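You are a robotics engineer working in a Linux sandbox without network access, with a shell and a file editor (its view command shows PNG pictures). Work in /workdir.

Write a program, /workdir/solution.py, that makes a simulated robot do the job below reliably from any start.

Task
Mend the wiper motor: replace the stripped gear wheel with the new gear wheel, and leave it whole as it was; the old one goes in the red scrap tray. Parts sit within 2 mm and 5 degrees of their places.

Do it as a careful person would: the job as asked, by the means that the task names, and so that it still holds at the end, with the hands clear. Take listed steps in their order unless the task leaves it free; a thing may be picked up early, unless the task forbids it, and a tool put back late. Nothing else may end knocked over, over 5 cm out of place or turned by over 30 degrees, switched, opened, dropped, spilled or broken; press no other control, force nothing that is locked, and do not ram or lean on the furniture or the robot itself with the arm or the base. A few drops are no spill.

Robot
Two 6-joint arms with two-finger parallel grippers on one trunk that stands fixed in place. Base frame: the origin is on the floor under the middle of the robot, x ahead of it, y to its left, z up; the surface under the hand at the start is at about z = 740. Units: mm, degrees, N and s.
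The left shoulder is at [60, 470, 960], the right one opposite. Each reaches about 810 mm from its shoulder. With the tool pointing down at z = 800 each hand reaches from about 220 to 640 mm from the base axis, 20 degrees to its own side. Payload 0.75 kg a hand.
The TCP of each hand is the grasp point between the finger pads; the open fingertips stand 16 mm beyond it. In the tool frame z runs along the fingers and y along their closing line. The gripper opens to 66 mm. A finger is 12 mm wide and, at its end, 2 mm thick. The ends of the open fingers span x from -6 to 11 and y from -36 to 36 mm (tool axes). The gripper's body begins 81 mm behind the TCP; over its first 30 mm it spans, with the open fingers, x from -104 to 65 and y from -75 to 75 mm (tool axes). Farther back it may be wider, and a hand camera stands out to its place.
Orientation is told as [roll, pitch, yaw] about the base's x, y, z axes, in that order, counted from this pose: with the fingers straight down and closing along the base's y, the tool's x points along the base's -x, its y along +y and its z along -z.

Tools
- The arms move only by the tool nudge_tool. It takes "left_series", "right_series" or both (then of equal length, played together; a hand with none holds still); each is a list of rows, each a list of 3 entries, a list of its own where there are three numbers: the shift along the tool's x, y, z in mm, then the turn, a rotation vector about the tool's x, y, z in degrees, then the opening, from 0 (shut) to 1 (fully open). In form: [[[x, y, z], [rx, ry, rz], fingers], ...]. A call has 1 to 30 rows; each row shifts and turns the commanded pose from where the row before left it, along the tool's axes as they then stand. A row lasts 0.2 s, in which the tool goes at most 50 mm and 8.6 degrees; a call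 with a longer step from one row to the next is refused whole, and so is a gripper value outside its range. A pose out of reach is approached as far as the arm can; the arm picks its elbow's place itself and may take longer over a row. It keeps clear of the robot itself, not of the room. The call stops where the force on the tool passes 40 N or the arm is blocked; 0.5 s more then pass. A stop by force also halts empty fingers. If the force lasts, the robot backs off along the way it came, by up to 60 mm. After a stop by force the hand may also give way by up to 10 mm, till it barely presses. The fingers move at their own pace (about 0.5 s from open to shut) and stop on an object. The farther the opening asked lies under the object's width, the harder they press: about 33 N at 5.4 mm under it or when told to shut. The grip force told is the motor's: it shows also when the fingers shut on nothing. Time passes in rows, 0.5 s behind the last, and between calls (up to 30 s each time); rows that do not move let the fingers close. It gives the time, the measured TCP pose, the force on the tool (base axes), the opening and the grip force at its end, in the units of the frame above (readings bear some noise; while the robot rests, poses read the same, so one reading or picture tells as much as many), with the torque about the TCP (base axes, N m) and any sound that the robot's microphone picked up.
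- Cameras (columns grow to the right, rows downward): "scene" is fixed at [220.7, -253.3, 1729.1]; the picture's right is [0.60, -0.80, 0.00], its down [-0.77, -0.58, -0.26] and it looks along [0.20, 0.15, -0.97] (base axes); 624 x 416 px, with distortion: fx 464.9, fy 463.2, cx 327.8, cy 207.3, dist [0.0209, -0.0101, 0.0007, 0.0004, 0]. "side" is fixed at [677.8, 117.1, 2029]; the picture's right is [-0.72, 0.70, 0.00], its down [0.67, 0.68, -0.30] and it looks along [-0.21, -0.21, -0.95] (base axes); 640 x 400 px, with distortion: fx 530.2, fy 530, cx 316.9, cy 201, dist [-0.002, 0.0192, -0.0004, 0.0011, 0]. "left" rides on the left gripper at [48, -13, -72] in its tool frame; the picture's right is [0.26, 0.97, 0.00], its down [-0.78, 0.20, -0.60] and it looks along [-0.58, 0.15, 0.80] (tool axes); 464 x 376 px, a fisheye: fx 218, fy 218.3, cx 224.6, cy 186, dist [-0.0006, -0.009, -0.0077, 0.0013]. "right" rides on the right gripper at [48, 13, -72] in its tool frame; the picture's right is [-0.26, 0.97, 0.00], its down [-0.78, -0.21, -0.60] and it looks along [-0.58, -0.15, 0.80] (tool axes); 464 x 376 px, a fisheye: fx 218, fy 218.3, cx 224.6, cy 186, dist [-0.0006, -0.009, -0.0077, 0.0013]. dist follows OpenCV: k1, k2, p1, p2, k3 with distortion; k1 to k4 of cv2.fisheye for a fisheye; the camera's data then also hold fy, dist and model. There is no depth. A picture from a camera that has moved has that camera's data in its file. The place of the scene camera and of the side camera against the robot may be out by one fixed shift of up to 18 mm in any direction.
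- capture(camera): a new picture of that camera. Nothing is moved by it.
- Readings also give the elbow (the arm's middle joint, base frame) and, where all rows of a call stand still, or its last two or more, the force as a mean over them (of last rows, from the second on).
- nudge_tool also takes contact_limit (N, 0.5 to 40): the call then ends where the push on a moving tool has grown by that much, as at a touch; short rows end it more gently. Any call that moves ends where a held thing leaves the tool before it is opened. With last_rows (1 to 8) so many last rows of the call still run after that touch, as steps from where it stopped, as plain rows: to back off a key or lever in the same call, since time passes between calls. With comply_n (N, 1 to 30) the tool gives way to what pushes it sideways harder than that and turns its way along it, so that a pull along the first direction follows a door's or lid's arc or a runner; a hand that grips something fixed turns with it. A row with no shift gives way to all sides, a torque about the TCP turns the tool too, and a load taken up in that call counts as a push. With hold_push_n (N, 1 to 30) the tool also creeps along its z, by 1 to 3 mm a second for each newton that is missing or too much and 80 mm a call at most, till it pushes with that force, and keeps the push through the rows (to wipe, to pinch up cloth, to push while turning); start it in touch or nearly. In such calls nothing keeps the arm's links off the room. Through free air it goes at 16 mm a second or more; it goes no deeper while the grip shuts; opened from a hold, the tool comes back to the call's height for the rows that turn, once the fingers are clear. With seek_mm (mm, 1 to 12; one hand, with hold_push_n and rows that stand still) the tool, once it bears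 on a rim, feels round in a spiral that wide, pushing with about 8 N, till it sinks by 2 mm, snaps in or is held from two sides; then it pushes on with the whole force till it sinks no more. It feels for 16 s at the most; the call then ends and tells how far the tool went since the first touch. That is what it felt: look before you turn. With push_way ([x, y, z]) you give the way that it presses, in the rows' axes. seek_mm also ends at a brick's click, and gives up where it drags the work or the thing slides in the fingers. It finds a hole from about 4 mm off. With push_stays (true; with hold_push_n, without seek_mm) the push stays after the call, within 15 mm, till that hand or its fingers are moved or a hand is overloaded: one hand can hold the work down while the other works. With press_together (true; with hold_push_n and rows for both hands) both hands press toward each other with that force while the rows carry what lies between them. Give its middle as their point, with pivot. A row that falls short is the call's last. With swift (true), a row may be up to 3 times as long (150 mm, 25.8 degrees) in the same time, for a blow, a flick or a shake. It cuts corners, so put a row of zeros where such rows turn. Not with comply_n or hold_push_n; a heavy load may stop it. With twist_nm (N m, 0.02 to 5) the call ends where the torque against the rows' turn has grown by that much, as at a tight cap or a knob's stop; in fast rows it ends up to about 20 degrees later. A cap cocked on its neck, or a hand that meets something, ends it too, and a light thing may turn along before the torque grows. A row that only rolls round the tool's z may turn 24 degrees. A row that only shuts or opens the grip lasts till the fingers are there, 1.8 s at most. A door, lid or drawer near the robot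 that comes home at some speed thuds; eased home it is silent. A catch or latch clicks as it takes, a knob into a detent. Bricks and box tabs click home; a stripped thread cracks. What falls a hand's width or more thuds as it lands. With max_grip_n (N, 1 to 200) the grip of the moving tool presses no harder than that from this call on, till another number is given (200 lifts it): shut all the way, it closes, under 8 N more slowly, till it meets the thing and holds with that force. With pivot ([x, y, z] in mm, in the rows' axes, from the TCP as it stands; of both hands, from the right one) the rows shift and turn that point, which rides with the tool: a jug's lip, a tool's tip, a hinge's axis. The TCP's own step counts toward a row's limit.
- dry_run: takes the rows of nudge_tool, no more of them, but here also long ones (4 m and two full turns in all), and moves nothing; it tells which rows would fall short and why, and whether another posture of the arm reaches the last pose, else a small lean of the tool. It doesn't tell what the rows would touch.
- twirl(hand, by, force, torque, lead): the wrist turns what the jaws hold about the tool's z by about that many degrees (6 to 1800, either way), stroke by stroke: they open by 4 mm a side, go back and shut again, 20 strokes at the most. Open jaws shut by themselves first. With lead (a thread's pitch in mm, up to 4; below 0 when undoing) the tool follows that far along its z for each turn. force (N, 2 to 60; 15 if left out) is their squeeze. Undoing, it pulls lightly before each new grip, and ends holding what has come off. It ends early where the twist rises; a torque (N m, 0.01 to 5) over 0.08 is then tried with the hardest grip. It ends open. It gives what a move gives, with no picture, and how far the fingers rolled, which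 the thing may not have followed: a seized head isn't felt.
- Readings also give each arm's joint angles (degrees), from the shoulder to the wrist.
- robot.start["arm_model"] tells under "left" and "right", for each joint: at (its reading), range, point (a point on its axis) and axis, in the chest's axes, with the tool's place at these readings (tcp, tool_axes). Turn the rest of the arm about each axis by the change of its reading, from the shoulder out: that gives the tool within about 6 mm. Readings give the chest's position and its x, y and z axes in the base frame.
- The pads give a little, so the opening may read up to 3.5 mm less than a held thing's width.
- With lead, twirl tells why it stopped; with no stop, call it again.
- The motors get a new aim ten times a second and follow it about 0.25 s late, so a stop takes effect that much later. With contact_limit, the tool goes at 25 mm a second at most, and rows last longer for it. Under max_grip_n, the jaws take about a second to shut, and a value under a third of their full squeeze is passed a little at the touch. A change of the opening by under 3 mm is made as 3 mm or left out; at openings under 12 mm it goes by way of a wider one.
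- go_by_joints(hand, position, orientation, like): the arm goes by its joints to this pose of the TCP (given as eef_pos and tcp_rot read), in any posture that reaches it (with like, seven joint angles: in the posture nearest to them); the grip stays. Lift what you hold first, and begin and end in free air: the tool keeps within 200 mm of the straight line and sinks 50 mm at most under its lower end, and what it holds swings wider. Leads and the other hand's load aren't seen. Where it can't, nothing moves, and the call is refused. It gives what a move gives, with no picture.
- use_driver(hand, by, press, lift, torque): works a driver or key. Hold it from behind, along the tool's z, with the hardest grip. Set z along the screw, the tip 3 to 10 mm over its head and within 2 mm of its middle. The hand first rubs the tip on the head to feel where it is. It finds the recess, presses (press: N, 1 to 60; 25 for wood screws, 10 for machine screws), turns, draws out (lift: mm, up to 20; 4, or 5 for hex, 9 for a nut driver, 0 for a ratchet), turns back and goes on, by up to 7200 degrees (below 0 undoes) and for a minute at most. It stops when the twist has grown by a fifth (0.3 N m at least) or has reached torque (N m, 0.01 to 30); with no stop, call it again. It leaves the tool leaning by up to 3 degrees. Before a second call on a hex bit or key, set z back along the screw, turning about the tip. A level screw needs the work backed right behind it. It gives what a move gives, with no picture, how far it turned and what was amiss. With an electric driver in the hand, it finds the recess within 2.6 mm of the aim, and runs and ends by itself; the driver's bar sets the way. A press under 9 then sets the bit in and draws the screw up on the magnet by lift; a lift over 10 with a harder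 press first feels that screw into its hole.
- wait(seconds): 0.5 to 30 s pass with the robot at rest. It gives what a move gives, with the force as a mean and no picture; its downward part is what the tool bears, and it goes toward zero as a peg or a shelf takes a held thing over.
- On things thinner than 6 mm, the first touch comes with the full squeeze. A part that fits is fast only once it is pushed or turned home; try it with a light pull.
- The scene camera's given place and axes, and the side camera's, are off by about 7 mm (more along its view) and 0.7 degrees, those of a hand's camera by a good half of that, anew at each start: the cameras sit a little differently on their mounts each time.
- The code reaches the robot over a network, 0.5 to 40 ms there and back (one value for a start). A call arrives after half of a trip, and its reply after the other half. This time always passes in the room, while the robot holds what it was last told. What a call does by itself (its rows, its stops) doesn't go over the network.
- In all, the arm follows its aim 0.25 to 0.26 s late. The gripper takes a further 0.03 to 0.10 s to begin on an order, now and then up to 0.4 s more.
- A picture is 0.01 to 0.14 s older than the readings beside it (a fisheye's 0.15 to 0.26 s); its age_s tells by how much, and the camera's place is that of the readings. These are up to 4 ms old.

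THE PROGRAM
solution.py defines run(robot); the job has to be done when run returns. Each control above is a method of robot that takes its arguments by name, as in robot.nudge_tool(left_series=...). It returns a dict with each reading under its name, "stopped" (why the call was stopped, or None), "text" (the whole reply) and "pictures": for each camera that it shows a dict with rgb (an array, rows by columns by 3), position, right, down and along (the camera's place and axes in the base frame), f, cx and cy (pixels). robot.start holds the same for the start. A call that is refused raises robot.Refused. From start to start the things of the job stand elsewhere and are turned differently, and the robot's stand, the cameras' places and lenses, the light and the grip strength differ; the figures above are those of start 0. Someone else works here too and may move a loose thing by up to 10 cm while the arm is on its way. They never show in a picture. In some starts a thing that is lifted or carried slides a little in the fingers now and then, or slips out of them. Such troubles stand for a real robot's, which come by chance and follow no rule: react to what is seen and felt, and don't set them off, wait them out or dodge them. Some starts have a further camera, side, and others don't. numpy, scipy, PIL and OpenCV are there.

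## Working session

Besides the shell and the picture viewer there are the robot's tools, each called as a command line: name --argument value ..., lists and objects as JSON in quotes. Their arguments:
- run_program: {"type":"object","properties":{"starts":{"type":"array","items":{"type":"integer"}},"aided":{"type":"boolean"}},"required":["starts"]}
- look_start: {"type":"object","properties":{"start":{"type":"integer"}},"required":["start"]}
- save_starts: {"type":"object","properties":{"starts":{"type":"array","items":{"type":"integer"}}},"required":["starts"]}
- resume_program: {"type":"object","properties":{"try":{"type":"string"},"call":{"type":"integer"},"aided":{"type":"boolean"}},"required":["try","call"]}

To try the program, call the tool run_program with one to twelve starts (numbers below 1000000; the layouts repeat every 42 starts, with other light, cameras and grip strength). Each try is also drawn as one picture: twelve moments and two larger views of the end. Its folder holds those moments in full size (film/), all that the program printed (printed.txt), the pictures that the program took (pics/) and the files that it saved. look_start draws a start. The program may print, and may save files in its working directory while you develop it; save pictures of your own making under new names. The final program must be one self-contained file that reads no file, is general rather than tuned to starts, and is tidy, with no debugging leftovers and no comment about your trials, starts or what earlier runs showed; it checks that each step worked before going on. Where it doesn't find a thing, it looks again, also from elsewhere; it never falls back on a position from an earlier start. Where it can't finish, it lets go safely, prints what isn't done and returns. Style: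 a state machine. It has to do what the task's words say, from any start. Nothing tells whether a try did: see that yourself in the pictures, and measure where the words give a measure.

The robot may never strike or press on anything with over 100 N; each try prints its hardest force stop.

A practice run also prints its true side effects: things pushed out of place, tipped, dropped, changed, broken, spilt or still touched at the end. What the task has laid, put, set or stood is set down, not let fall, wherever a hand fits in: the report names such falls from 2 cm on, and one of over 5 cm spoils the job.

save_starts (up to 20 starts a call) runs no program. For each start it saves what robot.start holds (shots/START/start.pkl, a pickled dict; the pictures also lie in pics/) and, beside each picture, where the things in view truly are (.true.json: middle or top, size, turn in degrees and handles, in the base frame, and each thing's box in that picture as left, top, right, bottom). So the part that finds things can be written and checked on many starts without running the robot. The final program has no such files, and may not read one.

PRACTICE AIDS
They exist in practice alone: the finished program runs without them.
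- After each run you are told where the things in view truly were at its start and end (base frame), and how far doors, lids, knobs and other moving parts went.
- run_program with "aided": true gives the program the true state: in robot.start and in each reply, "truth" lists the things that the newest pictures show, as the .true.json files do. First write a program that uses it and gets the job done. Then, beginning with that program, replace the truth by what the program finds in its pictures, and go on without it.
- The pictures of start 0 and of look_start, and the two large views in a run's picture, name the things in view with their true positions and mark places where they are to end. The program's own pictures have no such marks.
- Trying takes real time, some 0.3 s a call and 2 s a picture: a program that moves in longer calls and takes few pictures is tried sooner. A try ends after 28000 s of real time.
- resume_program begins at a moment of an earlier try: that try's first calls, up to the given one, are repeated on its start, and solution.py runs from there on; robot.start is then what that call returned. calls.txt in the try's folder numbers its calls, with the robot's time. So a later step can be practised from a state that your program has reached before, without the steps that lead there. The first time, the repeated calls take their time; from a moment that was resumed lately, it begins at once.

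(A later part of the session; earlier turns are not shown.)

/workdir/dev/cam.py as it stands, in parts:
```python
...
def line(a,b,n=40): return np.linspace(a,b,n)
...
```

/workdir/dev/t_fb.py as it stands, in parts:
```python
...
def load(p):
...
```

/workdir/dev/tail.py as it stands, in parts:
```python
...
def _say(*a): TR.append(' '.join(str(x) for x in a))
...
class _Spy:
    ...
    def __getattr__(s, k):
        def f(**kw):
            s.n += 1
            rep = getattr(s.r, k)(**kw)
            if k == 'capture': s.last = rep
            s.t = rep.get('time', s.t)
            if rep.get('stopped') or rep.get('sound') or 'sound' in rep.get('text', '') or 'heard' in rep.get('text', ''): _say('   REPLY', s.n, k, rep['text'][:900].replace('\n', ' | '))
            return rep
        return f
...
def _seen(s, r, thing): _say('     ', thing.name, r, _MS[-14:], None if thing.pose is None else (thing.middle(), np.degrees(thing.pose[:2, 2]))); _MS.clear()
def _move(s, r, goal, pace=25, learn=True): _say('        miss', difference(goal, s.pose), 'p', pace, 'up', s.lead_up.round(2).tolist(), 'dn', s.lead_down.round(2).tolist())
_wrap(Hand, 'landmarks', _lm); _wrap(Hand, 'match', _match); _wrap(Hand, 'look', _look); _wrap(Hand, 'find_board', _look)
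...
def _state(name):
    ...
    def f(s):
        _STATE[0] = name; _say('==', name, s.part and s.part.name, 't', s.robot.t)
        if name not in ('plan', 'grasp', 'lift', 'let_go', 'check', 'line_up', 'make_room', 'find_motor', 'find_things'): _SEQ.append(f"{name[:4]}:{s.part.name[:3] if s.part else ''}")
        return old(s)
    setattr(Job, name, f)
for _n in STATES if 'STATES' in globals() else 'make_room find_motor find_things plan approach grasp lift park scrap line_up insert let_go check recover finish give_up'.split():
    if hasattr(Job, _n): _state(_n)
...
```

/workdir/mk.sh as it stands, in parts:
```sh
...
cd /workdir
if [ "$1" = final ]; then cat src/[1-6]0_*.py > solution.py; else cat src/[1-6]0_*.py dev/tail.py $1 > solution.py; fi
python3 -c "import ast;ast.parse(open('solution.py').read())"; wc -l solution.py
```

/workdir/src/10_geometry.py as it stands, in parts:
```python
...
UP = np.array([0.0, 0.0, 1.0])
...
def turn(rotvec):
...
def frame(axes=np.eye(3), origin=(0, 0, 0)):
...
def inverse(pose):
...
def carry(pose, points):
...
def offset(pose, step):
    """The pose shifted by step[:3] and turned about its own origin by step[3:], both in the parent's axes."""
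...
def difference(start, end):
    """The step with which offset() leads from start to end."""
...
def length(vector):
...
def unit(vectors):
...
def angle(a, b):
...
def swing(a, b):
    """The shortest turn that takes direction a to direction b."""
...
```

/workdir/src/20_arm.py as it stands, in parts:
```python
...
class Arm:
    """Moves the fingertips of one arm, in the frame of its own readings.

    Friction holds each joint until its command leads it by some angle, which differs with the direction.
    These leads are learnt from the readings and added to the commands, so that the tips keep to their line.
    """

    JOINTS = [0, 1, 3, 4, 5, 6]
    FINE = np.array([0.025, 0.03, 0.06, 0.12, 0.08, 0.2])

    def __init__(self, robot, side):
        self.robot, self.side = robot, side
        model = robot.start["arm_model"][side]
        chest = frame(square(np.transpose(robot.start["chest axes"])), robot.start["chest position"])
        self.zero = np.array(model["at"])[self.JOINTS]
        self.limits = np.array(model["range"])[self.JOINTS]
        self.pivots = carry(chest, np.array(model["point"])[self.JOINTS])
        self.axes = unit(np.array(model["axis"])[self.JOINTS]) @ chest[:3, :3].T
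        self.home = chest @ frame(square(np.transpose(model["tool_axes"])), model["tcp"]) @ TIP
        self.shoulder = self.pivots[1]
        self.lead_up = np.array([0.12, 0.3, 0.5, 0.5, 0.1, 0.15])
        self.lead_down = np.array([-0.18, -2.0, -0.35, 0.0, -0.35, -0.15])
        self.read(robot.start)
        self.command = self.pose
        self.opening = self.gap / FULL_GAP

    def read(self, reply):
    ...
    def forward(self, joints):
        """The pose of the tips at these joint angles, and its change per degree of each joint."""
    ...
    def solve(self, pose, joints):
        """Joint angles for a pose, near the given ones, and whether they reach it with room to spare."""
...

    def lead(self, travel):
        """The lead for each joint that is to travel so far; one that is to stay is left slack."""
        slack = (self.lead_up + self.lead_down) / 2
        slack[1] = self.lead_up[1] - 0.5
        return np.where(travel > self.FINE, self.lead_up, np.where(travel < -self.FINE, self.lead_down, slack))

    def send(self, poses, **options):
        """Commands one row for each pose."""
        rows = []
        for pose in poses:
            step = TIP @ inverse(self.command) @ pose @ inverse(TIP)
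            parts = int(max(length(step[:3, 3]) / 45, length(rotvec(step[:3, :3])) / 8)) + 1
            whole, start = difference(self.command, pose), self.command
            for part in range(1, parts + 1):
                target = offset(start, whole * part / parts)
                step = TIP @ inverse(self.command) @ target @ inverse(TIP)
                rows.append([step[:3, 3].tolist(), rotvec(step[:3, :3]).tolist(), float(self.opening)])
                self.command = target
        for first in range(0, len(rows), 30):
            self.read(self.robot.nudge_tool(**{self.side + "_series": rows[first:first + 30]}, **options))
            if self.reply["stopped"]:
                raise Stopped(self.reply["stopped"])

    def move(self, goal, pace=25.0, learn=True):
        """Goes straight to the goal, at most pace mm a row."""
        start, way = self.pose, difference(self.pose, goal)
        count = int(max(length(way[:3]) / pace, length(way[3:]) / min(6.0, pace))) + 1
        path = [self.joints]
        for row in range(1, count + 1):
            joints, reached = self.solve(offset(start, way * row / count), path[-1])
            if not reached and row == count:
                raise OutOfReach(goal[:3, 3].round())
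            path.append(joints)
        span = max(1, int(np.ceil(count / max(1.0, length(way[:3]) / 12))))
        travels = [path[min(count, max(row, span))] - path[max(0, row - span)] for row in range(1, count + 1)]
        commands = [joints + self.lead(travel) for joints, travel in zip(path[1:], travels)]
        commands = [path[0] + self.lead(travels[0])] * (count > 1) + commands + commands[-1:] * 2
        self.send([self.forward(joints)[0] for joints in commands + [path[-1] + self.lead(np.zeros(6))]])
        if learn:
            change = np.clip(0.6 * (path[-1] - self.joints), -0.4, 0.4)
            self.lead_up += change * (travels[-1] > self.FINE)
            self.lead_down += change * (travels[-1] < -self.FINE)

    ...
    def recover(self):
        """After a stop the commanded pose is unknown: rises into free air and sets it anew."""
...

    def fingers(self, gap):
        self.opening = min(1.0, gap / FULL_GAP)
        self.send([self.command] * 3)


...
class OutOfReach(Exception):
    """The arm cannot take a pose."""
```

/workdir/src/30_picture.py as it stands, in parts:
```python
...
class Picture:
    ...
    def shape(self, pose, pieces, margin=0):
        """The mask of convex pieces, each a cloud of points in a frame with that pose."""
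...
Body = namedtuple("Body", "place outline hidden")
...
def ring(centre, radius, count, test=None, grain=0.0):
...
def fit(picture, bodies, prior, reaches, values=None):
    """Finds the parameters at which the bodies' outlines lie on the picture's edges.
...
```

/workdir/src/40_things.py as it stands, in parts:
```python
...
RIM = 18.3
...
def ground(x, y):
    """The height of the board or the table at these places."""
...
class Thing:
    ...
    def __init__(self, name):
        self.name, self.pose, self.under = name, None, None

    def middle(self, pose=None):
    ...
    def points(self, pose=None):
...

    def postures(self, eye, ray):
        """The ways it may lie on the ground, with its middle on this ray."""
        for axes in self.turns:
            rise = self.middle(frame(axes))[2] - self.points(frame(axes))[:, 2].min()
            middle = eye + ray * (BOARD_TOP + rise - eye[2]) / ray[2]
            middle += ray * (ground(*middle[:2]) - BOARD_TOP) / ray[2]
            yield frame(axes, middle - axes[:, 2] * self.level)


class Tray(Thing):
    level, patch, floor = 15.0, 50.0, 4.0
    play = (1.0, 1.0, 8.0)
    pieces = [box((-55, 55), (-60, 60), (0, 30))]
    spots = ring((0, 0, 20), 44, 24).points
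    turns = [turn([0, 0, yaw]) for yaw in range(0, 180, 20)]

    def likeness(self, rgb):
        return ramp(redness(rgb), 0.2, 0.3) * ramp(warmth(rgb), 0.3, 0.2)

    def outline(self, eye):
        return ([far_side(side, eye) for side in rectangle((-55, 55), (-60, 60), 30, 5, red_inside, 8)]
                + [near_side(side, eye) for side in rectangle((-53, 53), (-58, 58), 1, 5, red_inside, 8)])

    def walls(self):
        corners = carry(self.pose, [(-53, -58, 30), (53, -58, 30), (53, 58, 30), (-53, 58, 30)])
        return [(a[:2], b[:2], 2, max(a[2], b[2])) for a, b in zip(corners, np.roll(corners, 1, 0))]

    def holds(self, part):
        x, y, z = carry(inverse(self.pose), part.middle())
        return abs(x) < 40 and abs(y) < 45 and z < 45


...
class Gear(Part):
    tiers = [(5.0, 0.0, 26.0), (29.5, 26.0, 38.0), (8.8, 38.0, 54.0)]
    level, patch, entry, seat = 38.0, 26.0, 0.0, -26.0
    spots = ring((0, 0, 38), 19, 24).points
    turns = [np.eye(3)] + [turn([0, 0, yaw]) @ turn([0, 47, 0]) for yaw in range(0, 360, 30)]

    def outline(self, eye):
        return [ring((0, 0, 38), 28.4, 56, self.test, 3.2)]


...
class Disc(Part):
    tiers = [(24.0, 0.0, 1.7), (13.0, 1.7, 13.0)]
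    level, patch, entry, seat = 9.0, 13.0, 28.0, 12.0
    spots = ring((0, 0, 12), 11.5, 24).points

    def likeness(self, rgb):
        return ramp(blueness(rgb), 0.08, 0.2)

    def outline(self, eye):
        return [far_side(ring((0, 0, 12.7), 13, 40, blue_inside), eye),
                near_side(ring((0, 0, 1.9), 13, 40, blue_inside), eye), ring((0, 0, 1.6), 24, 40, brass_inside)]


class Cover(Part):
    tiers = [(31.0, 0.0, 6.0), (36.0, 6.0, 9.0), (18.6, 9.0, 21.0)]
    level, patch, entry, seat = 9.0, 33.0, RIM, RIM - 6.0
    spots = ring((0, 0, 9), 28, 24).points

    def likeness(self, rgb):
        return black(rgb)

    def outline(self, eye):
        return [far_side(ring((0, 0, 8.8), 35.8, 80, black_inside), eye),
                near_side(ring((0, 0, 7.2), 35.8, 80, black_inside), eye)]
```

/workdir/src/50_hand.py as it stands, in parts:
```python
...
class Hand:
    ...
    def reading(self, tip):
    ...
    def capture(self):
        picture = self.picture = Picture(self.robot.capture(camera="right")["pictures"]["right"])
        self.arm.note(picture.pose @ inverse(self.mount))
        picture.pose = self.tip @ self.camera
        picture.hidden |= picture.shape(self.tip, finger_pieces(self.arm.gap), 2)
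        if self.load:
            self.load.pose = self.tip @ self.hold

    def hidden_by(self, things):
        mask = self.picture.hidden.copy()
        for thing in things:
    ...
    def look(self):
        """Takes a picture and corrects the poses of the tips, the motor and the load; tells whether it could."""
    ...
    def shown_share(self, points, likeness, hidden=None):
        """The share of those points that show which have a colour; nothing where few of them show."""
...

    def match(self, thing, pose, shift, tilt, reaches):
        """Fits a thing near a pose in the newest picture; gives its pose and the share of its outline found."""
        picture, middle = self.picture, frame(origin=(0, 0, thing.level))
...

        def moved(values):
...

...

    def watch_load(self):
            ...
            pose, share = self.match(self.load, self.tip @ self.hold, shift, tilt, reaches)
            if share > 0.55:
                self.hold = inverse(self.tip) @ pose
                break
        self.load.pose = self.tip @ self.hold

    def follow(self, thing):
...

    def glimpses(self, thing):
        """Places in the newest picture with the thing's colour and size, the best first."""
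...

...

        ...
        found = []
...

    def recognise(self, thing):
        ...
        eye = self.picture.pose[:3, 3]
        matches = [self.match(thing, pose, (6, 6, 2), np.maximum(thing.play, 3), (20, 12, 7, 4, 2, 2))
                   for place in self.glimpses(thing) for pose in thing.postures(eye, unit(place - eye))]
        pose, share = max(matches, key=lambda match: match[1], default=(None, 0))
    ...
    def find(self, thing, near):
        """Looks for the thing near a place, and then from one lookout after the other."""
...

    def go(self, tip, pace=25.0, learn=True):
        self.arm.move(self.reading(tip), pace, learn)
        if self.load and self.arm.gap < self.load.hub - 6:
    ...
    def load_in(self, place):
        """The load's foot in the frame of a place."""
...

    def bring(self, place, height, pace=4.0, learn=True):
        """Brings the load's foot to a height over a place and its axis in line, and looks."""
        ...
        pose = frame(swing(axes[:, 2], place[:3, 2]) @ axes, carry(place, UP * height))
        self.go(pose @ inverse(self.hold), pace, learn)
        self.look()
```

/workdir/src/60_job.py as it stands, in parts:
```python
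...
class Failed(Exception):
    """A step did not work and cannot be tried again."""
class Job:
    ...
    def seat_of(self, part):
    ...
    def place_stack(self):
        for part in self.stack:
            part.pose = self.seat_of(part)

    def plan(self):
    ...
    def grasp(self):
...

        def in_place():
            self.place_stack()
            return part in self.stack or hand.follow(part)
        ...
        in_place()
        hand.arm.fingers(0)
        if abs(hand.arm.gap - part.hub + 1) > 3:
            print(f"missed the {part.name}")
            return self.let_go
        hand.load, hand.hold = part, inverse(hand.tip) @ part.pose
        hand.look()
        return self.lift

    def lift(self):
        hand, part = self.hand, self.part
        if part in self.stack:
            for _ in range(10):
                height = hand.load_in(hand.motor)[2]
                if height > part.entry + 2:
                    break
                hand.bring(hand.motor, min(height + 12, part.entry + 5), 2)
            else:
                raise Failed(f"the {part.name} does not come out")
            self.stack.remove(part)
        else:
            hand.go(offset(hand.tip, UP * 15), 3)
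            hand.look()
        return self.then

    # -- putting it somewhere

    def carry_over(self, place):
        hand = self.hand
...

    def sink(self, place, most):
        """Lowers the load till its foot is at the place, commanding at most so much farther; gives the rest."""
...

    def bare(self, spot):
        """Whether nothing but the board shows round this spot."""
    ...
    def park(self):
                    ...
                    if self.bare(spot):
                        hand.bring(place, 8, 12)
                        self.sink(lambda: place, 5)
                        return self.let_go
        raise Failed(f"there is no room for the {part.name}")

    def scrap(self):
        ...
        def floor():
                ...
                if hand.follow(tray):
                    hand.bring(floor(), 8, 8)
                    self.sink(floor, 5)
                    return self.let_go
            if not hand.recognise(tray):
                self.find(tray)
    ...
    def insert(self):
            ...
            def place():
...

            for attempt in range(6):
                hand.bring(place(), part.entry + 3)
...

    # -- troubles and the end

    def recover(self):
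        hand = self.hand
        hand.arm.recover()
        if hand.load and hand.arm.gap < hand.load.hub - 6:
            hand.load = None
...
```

```bash
cd /workdir && python3 - <<'EOF'
s=open('src/20_arm.py').read()
s=s.replace('''    Friction holds each joint until its command leads it by some angle, which differs with the direction.
    These leads are learnt from the readings and added to the commands, so that the tips keep to their line.
    """

    JOINTS = [0, 1, 3, 4, 5, 6]
    FINE = np.array([0.025, 0.03, 0.06, 0.12, 0.08, 0.2])
''','''    Friction holds each joint until its command leads it by some angle, most of all the shoulder when it lifts,
    and the commands drift.  Both are learnt from the readings and made up for, so that the tips keep their line.
    """

    JOINTS = [0, 1, 3, 4, 5, 6]
    FINE = np.array([0.02, 0.03, 0.05, 0.1, 0.06, 0.2])         # travel too small to ask of a joint
    FRICTION = np.array([0.13, 0.3, 0.2, 0.1, 0.2, 0.15])       # the lead that sets a joint going
    STIFFNESS = np.array([4.0, 3.6, 5.2, 2.3, 2.3, 2.3])        # N m a degree
''')
s=s.replace('''        self.lead_up = np.array([0.12, 0.3, 0.5, 0.5, 0.1, 0.15])
        self.lead_down = np.array([-0.18, -2.0, -0.35, 0.0, -0.35, -0.15])
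''','''        self.drift = np.zeros(6)
        self.heave = 3.5                        # the lifting shoulder's further lead, for each metre of reach
''')
a=s.index('    def lead(self, travel):'); b=s.index('    def send(')
s=s[:a]+'''    def aim(self, joints, travel, push):
        """The command that takes each joint by its travel to these angles, and then pushes with a force."""
        pose, slope = self.forward(joints)
        going = np.sign(travel) * (np.abs(travel) > self.FINE)
        lead = self.drift + self.FRICTION * going + np.degrees(slope[:3]).T @ push / 1000 / self.STIFFNESS
        lead[1] -= (0.0, 0.1, 1.0)[1 - int(going[1])] * self.heave * length((pose[:3, 3] - self.shoulder)[:2]) / 1000
        return self.forward(joints + lead)[0]

'''+s[b:]
s=s.replace('''            if self.reply["stopped"]:
                raise Stopped''','''            if self.reply["stopped"]:
                self.command, self.drift = self.pose, np.zeros(6)
                raise Stopped''')
s=s.replace("def send(self, poses, **options):","def send(self, poses):").replace("rows[first:first + 30]}, **options))","rows[first:first + 30]}))")
a=s.index('    def move('); b=s.index('    def fingers(')
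s=s[:a]+'''    def move(self, goal, pace=25.0, push=None):
        """Goes straight to the goal, at most pace mm a row, and leaves the joints slack.

        A move that may touch something is given a push, which may be nought, and nothing is learnt from it.
        """
        start, way = self.pose, difference(self.pose, goal)
        count = int(max(length(way[:3]) / pace, length(way[3:]) / min(6.0, pace))) + 1
        path = [self.joints]
        for row in range(1, count + 1):
            joints, reached = self.solve(offset(start, way * row / count), path[-1])
            if not reached and row == count:
                raise OutOfReach(goal[:3, 3].round())
            path.append(joints)
        span = max(1, int(np.ceil(count / max(1.0, length(way[:3]) / 12))))
        travels = [path[min(count, max(row, span))] - path[max(0, row - span)] for row in range(1, count + 1)]
        none = np.zeros(3)
        aims = [self.aim(path[0], travels[0], none)] * (count > 1)
        aims += [self.aim(joints, travel, none) for joints, travel in zip(path[1:], travels)]
        if push is not None and push.any():
            aims += [self.aim(path[-1], travels[-1], push * share) for share in (0.25, 0.5, 0.75, 1.0)]
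        self.send(aims + aims[-1:] * 3 + [self.aim(path[-1], np.zeros(6), none)])
        if push is None:
            short = np.clip(path[-1] - self.joints, -0.8, 0.8) * (np.abs(travels[-1]) > self.FINE)
            if travels[-1][1] < 0:
                self.heave = np.clip(self.heave - 0.6 * short[1], 2.0, 6.0)
                short[1] *= 0.4
            self.drift += 0.6 * short

'''+s[b:]
open('src/20_arm.py','w').write(s)

s=open('src/50_hand.py').read()
a=s.index('    def match(self'); b=s.index('    def glimpses(')
s=s[:a]+'''    def match(self, thing, pose, spread, reaches, pivot=None):
        """Fits a thing near a pose in the newest picture; gives its pose and the share of its outline found.

        spread tells how far it may shift along the pivot's axes and turn about them.
        """
        picture = self.picture
        pivot = frame(origin=thing.middle(pose)) if pivot is None else pivot
        distance = length(thing.middle(pose) - picture.pose[:3, 3])
        hidden = self.hidden_by([other for other in self.things if other is not thing and other.pose is not None
                                 and length(other.middle() - picture.pose[:3, 3]) < distance])
        x, y, z = carry(inverse(self.motor), thing.middle(pose))
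        if np.hypot(x, y) < 8 and z < RIM - 2:
            hidden |= 1 - picture.shape(self.motor, [ring((0, 0, RIM), 30.5, 36).points])

        def moved(values):
            return pivot @ frame(turn(values[3:]), values[:3]) @ inverse(pivot) @ pose

        body = Body(lambda values: inverse(picture.pose) @ moved(values), thing.outline, hidden)
        result = fit(picture, [body], spread, reaches)
        coloured = self.shown_share(carry(moved(result.values), thing.spots), thing.likeness, hidden) > 0.5
        return moved(result.values), coloured * result.found[0] / max(30, result.sought[0])

    def pinched(self, hold):
        """The nearest hold that flat fingers allow: with the part's axis in the plane between them."""
        grip, axis = carry(hold, UP * self.load.grip), hold[:3, 2]
        axes = swing(axis, axis * [1, 0, 1]) @ hold[:3, :3]
        return frame(axes, grip * [1, 0, 1] - axes[:, 2] * self.load.grip)

    def watch_load(self):
        """Checks how the part sits in the fingers, since it may slide and turn between them."""
        pose = self.tip @ self.pinched(self.hold)
        for spread, reaches in (((1, 0.3, 1, 0.5, 2, 0.1), (4, 2, 2)), ((4, 0.3, 4, 0.5, 10, 0.1), (20, 12, 7, 4, 2, 2))):
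            seen, share = self.match(self.load, pose, spread, reaches, self.tip)
            hold = inverse(self.tip) @ seen
            x, y, z = carry(hold, UP * self.load.grip)
            if share > 0.55 and abs(x) < 8 and abs(y) < 1.5 and abs(z) < 10:
                self.hold = hold
                break
        self.load.pose = self.tip @ self.hold

    def follow(self, thing):
        """Corrects the pose of a thing that has kept its place; tells whether it has."""
        pose, share = self.match(thing, thing.pose, (3, 3, 1.5) + thing.play, (12, 7, 4, 2, 2))
        if share > 0.55:
            thing.pose = thing.rested(pose, self.picture.pose[:3, 3])
        return share > 0.55

'''+s[b:]
s=s.replace("self.match(thing, pose, (6, 6, 2), np.maximum(thing.play, 3), (20, 12, 7, 4, 2, 2))","self.match(thing, pose, np.r_[6, 6, 2, np.maximum(thing.play, 3)], (20, 12, 7, 4, 2, 2))")
s=s.replace('''        if share > 0.55:
            thing.pose = pose
        return share > 0.55

    def inspect''','''        if share > 0.55:
            thing.pose = thing.rested(pose, eye)
        return share > 0.55

    def inspect''')
s=s.replace('''        if self.load:
            self.watch_load()
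        return share > 0.5''','''        if self.load:
            self.load.pose = self.tip @ self.hold
            if not self.load.seated:
                self.watch_load()
        return share > 0.5''')
s=s.replace('''    def go(self, tip, pace=25.0, learn=True):
        self.arm.move(self.reading(tip), pace, learn)''','''    def go(self, tip, pace=25.0, push=None):
        self.arm.move(self.reading(tip), pace, None if push is None else self.base[:3, :3].T @ UP * -push)''')
s=s.replace("def bring(self, place, height, pace=4.0, learn=True):","def bring(self, place, height, pace=4.0, push=None):").replace("inverse(self.hold), pace, learn)","inverse(self.hold), pace, push)")
open('src/50_hand.py','w').write(s)

s=open('src/40_things.py').read()
s=s.replace('''        self.name, self.pose, self.under = name, None, None
''','''        self.name, self.pose, self.under, self.seated = name, None, None, False
''')
a=s.index('    def postures('); b=s.index('class Tray(')
s=s[:a]+'''    def rested(self, pose, eye, within=6.0):
        """The pose slid along the line of sight till it bears on the ground, if that is so near."""
        middle, axes = self.middle(pose), pose[:3, :3]
        if angle(axes[:, 2], UP) < 4:
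            axes = swing(axes[:, 2], UP) @ axes
        upright = frame(axes, middle - axes[:, 2] * self.level)
        x, y, z = self.points(upright).T
        gap = (z - ground(x, y)).min()
        return offset(upright, (middle - eye) * gap / (eye - middle)[2]) if abs(gap) < within else pose

    def postures(self, eye, place):
        """The ways it may lie on the ground, where its middle shows at this place."""
        return [self.rested(frame(axes, place - axes[:, 2] * self.level), eye, np.inf) for axes in self.turns]


'''+s[b:]
open('src/40_things.py','w').write(s)
s=open('src/50_hand.py').read()
s=s.replace("thing.postures(eye, unit(place - eye))","thing.postures(eye, place)")
open('src/50_hand.py','w').write(s)

s=open('src/60_job.py').read()
s=s.replace('''        for part in self.stack:
            part.pose = self.seat_of(part)
''','''        for part in self.stack:
            part.pose, part.seated = self.seat_of(part), True
''')
a=s.index('        in_place()\n        hand.arm.fingers(0)'); b=s.index('    # -- putting it somewhere')
s=s[:a]+'''        hand.arm.fingers(0)
        if abs(hand.arm.gap - part.hub + 1) > 3:
            print(f"missed the {part.name}")
            return self.let_go
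        hand.look()
        in_place()
        hand.load, hand.hold = part, inverse(hand.tip) @ part.pose
        return self.draw_out if part.seated else self.pick_up

    def draw_out(self):
        """Draws the part straight up out of the case, and pulls harder for as long as it sticks."""
        hand, part, pull = self.hand, self.part, 0
        while (height := hand.load_in(hand.motor)[2]) < part.entry + 1.5:
            hand.bring(hand.motor, min(height + 10, part.entry + 6), 2.5, -pull)
            pull = pull + 5 if hand.load_in(hand.motor)[2] < height + 2 else 0
            if pull > 30:
                raise Failed(f"the {part.name} does not come out")
        self.stack.remove(part)
        part.seated = False
        return self.then

    def pick_up(self):
        self.hand.go(offset(self.hand.tip, UP * 15), 3)
        self.hand.look()
        return self.then

'''+s[b:]
a=s.index('    def sink('); b=s.index('    def bare(')
s=s[:a]+'''    def set_down(self, place):
        """Lowers the load till it bears on what lies at the place."""
        hand = self.hand
        hand.bring(place, 6, 10)
        for depth in (-2, -5, -8):
            hand.bring(place, depth, 2, 0)
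            if hand.load_in(place)[2] > depth + 1.2:
                break
        return self.let_go

'''+s[b:]
s=s.replace('''                        hand.bring(place, 8, 12)
                        self.sink(lambda: place, 5)
                        return self.let_go
''','''                        return self.set_down(place)
''')
s=s.replace('''                    hand.bring(floor(), 8, 8)
                    self.sink(floor, 5)
                    return self.let_go
''','''                    return self.set_down(floor())
''')
a=s.index('            for attempt in range(6):'); b=s.index('    # -- troubles and the end')
s=s[:a]+'''            hand.bring(place(), part.entry + 6)
            for attempt in range(6):
                hand.bring(place(), part.entry + 2.5)
                if length(hand.load_in(place())[:2]) < 0.4 + 0.08 * attempt:
                    break
            hand.bring(place(), part.entry - 4, 2, 0)
            if hand.load_in(place())[2] < part.entry - 1.5:
                return self.push_home
        raise Failed(f"the {part.name} does not go in")

    def push_home(self):
        """Lowers the part into its seat, and pushes harder for as long as it sticks."""
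        hand, part, push = self.hand, self.part, 0
        part.seated = True
        while (height := hand.load_in(hand.motor)[2]) > part.seat + 0.5 and push <= 30:
            hand.bring(hand.motor, max(height - 10, part.seat - 1), 2.5, push)
            push = push + 5 if hand.load_in(hand.motor)[2] > height - 2 else 0
        hand.bring(hand.motor, part.seat - 1, 2.5, part.fit)
        return self.let_go

    def let_go(self):
        hand, part = self.hand, self.part
        if hand.load:
            hand.go(hand.tip, push=0)
        hand.arm.fingers(part.opening)
        hand.load = None
        hand.go(offset(hand.tip, part.pose[:3, 2] * 22), 4)
        return self.check

    def check(self):
        """Looks where the part has come to lie."""
        hand, part = self.hand, self.part
        if part.seated:
            hand.look()
            pose, share = hand.match(part, self.seat_of(part), (2, 2, 2, 2, 2, 0.1), (8, 4, 2, 2))
            print(part.name, "seat", share.round(2), difference(self.seat_of(part), pose))
            if part not in self.stack:
                self.stack.append(part)
            self.place_stack()
        else:
            self.find(part)
        return self.plan

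'''+s[b:]
s=s.replace('''        hand.arm.recover()
''','')
open('src/60_job.py','w').write(s)

s=open('src/40_things.py').read()
s=s.replace("level, patch, entry, seat = 38.0, 26.0, 0.0, -26.0","level, patch, entry, seat, fit = 38.0, 26.0, 0.0, -26.0, 3.0")
s=s.replace("level, patch, entry, seat = 9.0, 13.0, 28.0, 12.0","level, patch, entry, seat, fit = 9.0, 13.0, 28.0, 12.0, 3.0")
s=s.replace("level, patch, entry, seat = 9.0, 33.0, RIM, RIM - 6.0","level, patch, entry, seat, fit = 9.0, 33.0, RIM, RIM - 6.0, 28.0")
open('src/40_things.py','w').write(s)

s=open('dev/tail.py').read()
s=s.replace("""def _move(s, r, goal, pace=25, learn=True): _say('        miss', difference(goal, s.pose), 'p', pace, 'up', s.lead_up.round(2).tolist(), 'dn', s.lead_down.round(2).tolist())""",
"""def _move(s, r, goal, pace=25, push=None): _say('        miss', difference(goal, s.pose), 'p', pace, 'push', None if push is None else -push[2], 'drift', s.drift.round(2).tolist(), 'heave %.1f' % s.heave)""")
s=s.replace("_say('   REPLY', s.n, k, rep['text'][:900].replace('\\n', ' | '))","_say('   REPLY', s.n, rep['text'].split('chest axes')[-1][54:400].replace('\\n', ' | '))")
s=s.replace("""for _n in STATES if 'STATES' in globals() else 'make_room find_motor find_things plan approach grasp lift park scrap line_up insert let_go check recover finish give_up'.split():""",
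"""for _n in 'make_room find_motor find_things plan approach grasp draw_out pick_up park scrap line_up insert push_home let_go check recover finish give_up'.split():""")
s=s.replace("('plan', 'grasp', 'lift', 'let_go',","('plan', 'grasp', 'draw_out', 'pick_up', 'push_home', 'let_go',")
open('dev/tail.py','w').write(s)
EOF
./mk.sh; python3 dev/t_board.py 0 15 | cut -c1-200
```

```text
1298 solution.py
0 True [444. -46.] 4.0 [-0.   0.   2.2 -3.4 -1.2 -3. ] [(3, array([-101., -140.]), array([-106., -143.,  790.])), (1, array([  94., -239.]), array([  80., -224.,  767.]))] 1.6s
15 True [345.   9.] 4.0 [-0.   0.   3.5  2.9  0.6  0.7] [(1, array([ 259., -211.]), np.False_), (1, array([  73., -241.]), array([  79., -225.,  767.]))] 1.2s
30 True [449. -46.] 4.0 [-0.   0.   1.9  0.5 -0.1 -1.5] [(3, array([ -97., -235.]), array([-100., -233.,  790.])), (1, array([  74., -235.]), array([  79., -227.,  767.]))] 1.5s
51 True [400.  11.] 4.0 [-0.   0.   2.3 -1.1  0.6 -0.7] [(1, array([ -75., -316.]), array([ -75., -318.,  781.])), (1, array([  72., -235.]), array([  80., -226.,  767.]))] 1.2s
```

run_program --starts '[0,1,2,3]' --aided true

```text
start 0: the program ran to its end; ended at 188 s after 138 calls; force stops 0; side effects: none; picture: runs/013_start0/film.png
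truly, at the start (base frame, mm): new gear wheel middle [321.0, -183.0, 779.0], turned -94.0 degrees; gear case cover middle [427.0, -41.0, 805.0], turned -90.0 degrees; scrap top [507.0, -265.0, 756.0], turned -90.0 degrees; red scrap tray middle [507.0, -265.0, 767.0], turned -90.0 degrees; wiper motor middle [442.0, -87.0, 778.0], turned -90.0 degrees; yellow work board middle [452.0, -60.0, 761.0], turned -90.0 degrees
truly, at the end (base frame, mm): new gear wheel middle [321.0, -183.0, 779.0], turned -94.0 degrees; contact disc middle [340.0, -100.0, 758.0], turned -89.0 degrees; gear case cover middle [384.0, 64.0, 762.0], turned -79.0 degrees; stripped gear wheel middle [511.0, -271.0, 777.0], turned -97.0 degrees; scrap top [507.0, -265.0, 756.0], turned -90.0 degrees; red scrap tray middle [507.0, -265.0, 767.0], turned -90.0 degrees; wiper motor middle [441.0, -87.0, 778.0], turned -90.0 degrees; yellow work board middle [452.0, -60.0, 761.0], turned -90.0 degrees; wiper motor leaflet middle [751.0, -102.0, 873.0], turned -93.0 degrees
cannot go on: Failed the stripped gear wheel is not to be found
not done
appr:cov park:cov appr:con park:con appr:str scra:str give:str looks 60

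start 1: the program ran to its end; ended at 220 s after 161 calls; force stops 0; side effects: none; picture: runs/013_start1/film.png
truly, at the start (base frame, mm): new gear wheel middle [336.0, -230.0, 779.0], turned 155.0 degrees; gear case cover middle [377.0, 9.0, 805.0], turned -90.0 degrees; scrap top [457.0, -215.0, 756.0], turned -90.0 degrees; wiper motor middle [392.0, -37.0, 778.0], turned -90.0 degrees; yellow work board middle [402.0, -10.0, 761.0], turned -90.0 degrees; red scrap tray middle [457.0, -215.0, 767.0], turned -90.0 degrees; wiper motor leaflet middle [723.0, 11.0, 873.0], turned -97.0 degrees
truly, at the end (base frame, mm): new gear wheel middle [336.0, -230.0, 779.0], turned 155.0 degrees; contact disc middle [323.0, 100.0, 758.0], turned -69.0 degrees; gear case cover middle [301.0, -75.0, 762.0], turned -92.0 degrees; stripped gear wheel middle [462.0, -211.0, 777.0], turned -118.0 degrees; scrap top [457.0, -215.0, 756.0], turned -90.0 degrees; red scrap tray middle [457.0, -215.0, 767.0], turned -90.0 degrees; wiper motor middle [391.0, -37.0, 778.0], turned -91.0 degrees; yellow work board middle [402.0, -10.0, 761.0], turned -90.0 degrees; wiper motor leaflet middle [723.0, 11.0, 873.0], turned -97.0 degrees
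cannot go on: Failed the stripped gear wheel is not to be found
not done
appr:cov park:cov appr:con park:con appr:str scra:str give:str looks 71

start 2: the program ran to its end; ended at 194 s after 137 calls; force stops 0; side effects: none; picture: runs/013_start2/film.png
truly, at the start (base frame, mm): new gear wheel middle [330.0, -309.0, 779.0], turned -136.0 degrees; gear case cover middle [427.0, -41.0, 805.0], turned -90.0 degrees; scrap top [507.0, -265.0, 756.0], turned -90.0 degrees; wiper motor middle [442.0, -87.0, 778.0], turned -90.0 degrees; yellow work board middle [452.0, -60.0, 761.0], turned -90.0 degrees; red scrap tray middle [507.0, -265.0, 767.0], turned -90.0 degrees
truly, at the end (base frame, mm): new gear wheel middle [330.0, -309.0, 779.0], turned -135.0 degrees; contact disc middle [355.0, -113.0, 758.0], turned -93.0 degrees; gear case cover middle [384.0, 65.0, 762.0], turned -77.0 degrees; stripped gear wheel middle [509.0, -280.0, 777.0], turned -93.0 degrees; scrap top [507.0, -265.0, 756.0], turned -90.0 degrees; red scrap tray middle [507.0, -265.0, 767.0], turned -90.0 degrees; wiper motor middle [441.0, -87.0, 778.0], turned -89.0 degrees; yellow work board middle [452.0, -60.0, 761.0], turned -90.0 degrees; wiper motor leaflet middle [813.0, -63.0, 873.0], turned -80.0 degrees
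cannot go on: Failed the stripped gear wheel is not to be found
not done
appr:cov park:cov appr:con park:con appr:str scra:str give:str looks 60

start 3: the program ran to its end; ended at 227 s after 158 calls; force stops 0; side effects: none; picture: runs/013_start3/film.png
truly, at the start (base frame, mm): new gear wheel middle [312.0, -53.0, 779.0], turned 109.0 degrees; gear case cover middle [427.0, 9.0, 805.0], turned -90.0 degrees; scrap top [507.0, -215.0, 756.0], turned -90.0 degrees; wiper motor middle [442.0, -37.0, 778.0], turned -90.0 degrees; red scrap tray middle [507.0, -215.0, 767.0], turned -90.0 degrees; yellow work board middle [452.0, -10.0, 761.0], turned -90.0 degrees
truly, at the end (base frame, mm): new gear wheel middle [312.0, -54.0, 779.0], turned 109.0 degrees; contact disc middle [378.0, -104.0, 758.0], turned -69.0 degrees; gear case cover middle [351.0, 91.0, 762.0], turned -69.0 degrees; stripped gear wheel middle [515.0, -212.0, 777.0], turned -95.0 degrees; scrap top [507.0, -215.0, 756.0], turned -90.0 degrees; red scrap tray middle [507.0, -215.0, 767.0], turned -90.0 degrees; wiper motor middle [441.0, -38.0, 778.0], turned -90.0 degrees; yellow work board middle [452.0, -10.0, 761.0], turned -90.0 degrees; wiper motor leaflet middle [825.0, -31.0, 873.0], turned -70.0 degrees
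cannot go on: OutOfReach [ 46.  76. 757.]
not done
appr:cov park:cov appr:con park:con appr:str scra:str appr:str give:str looks 69
```

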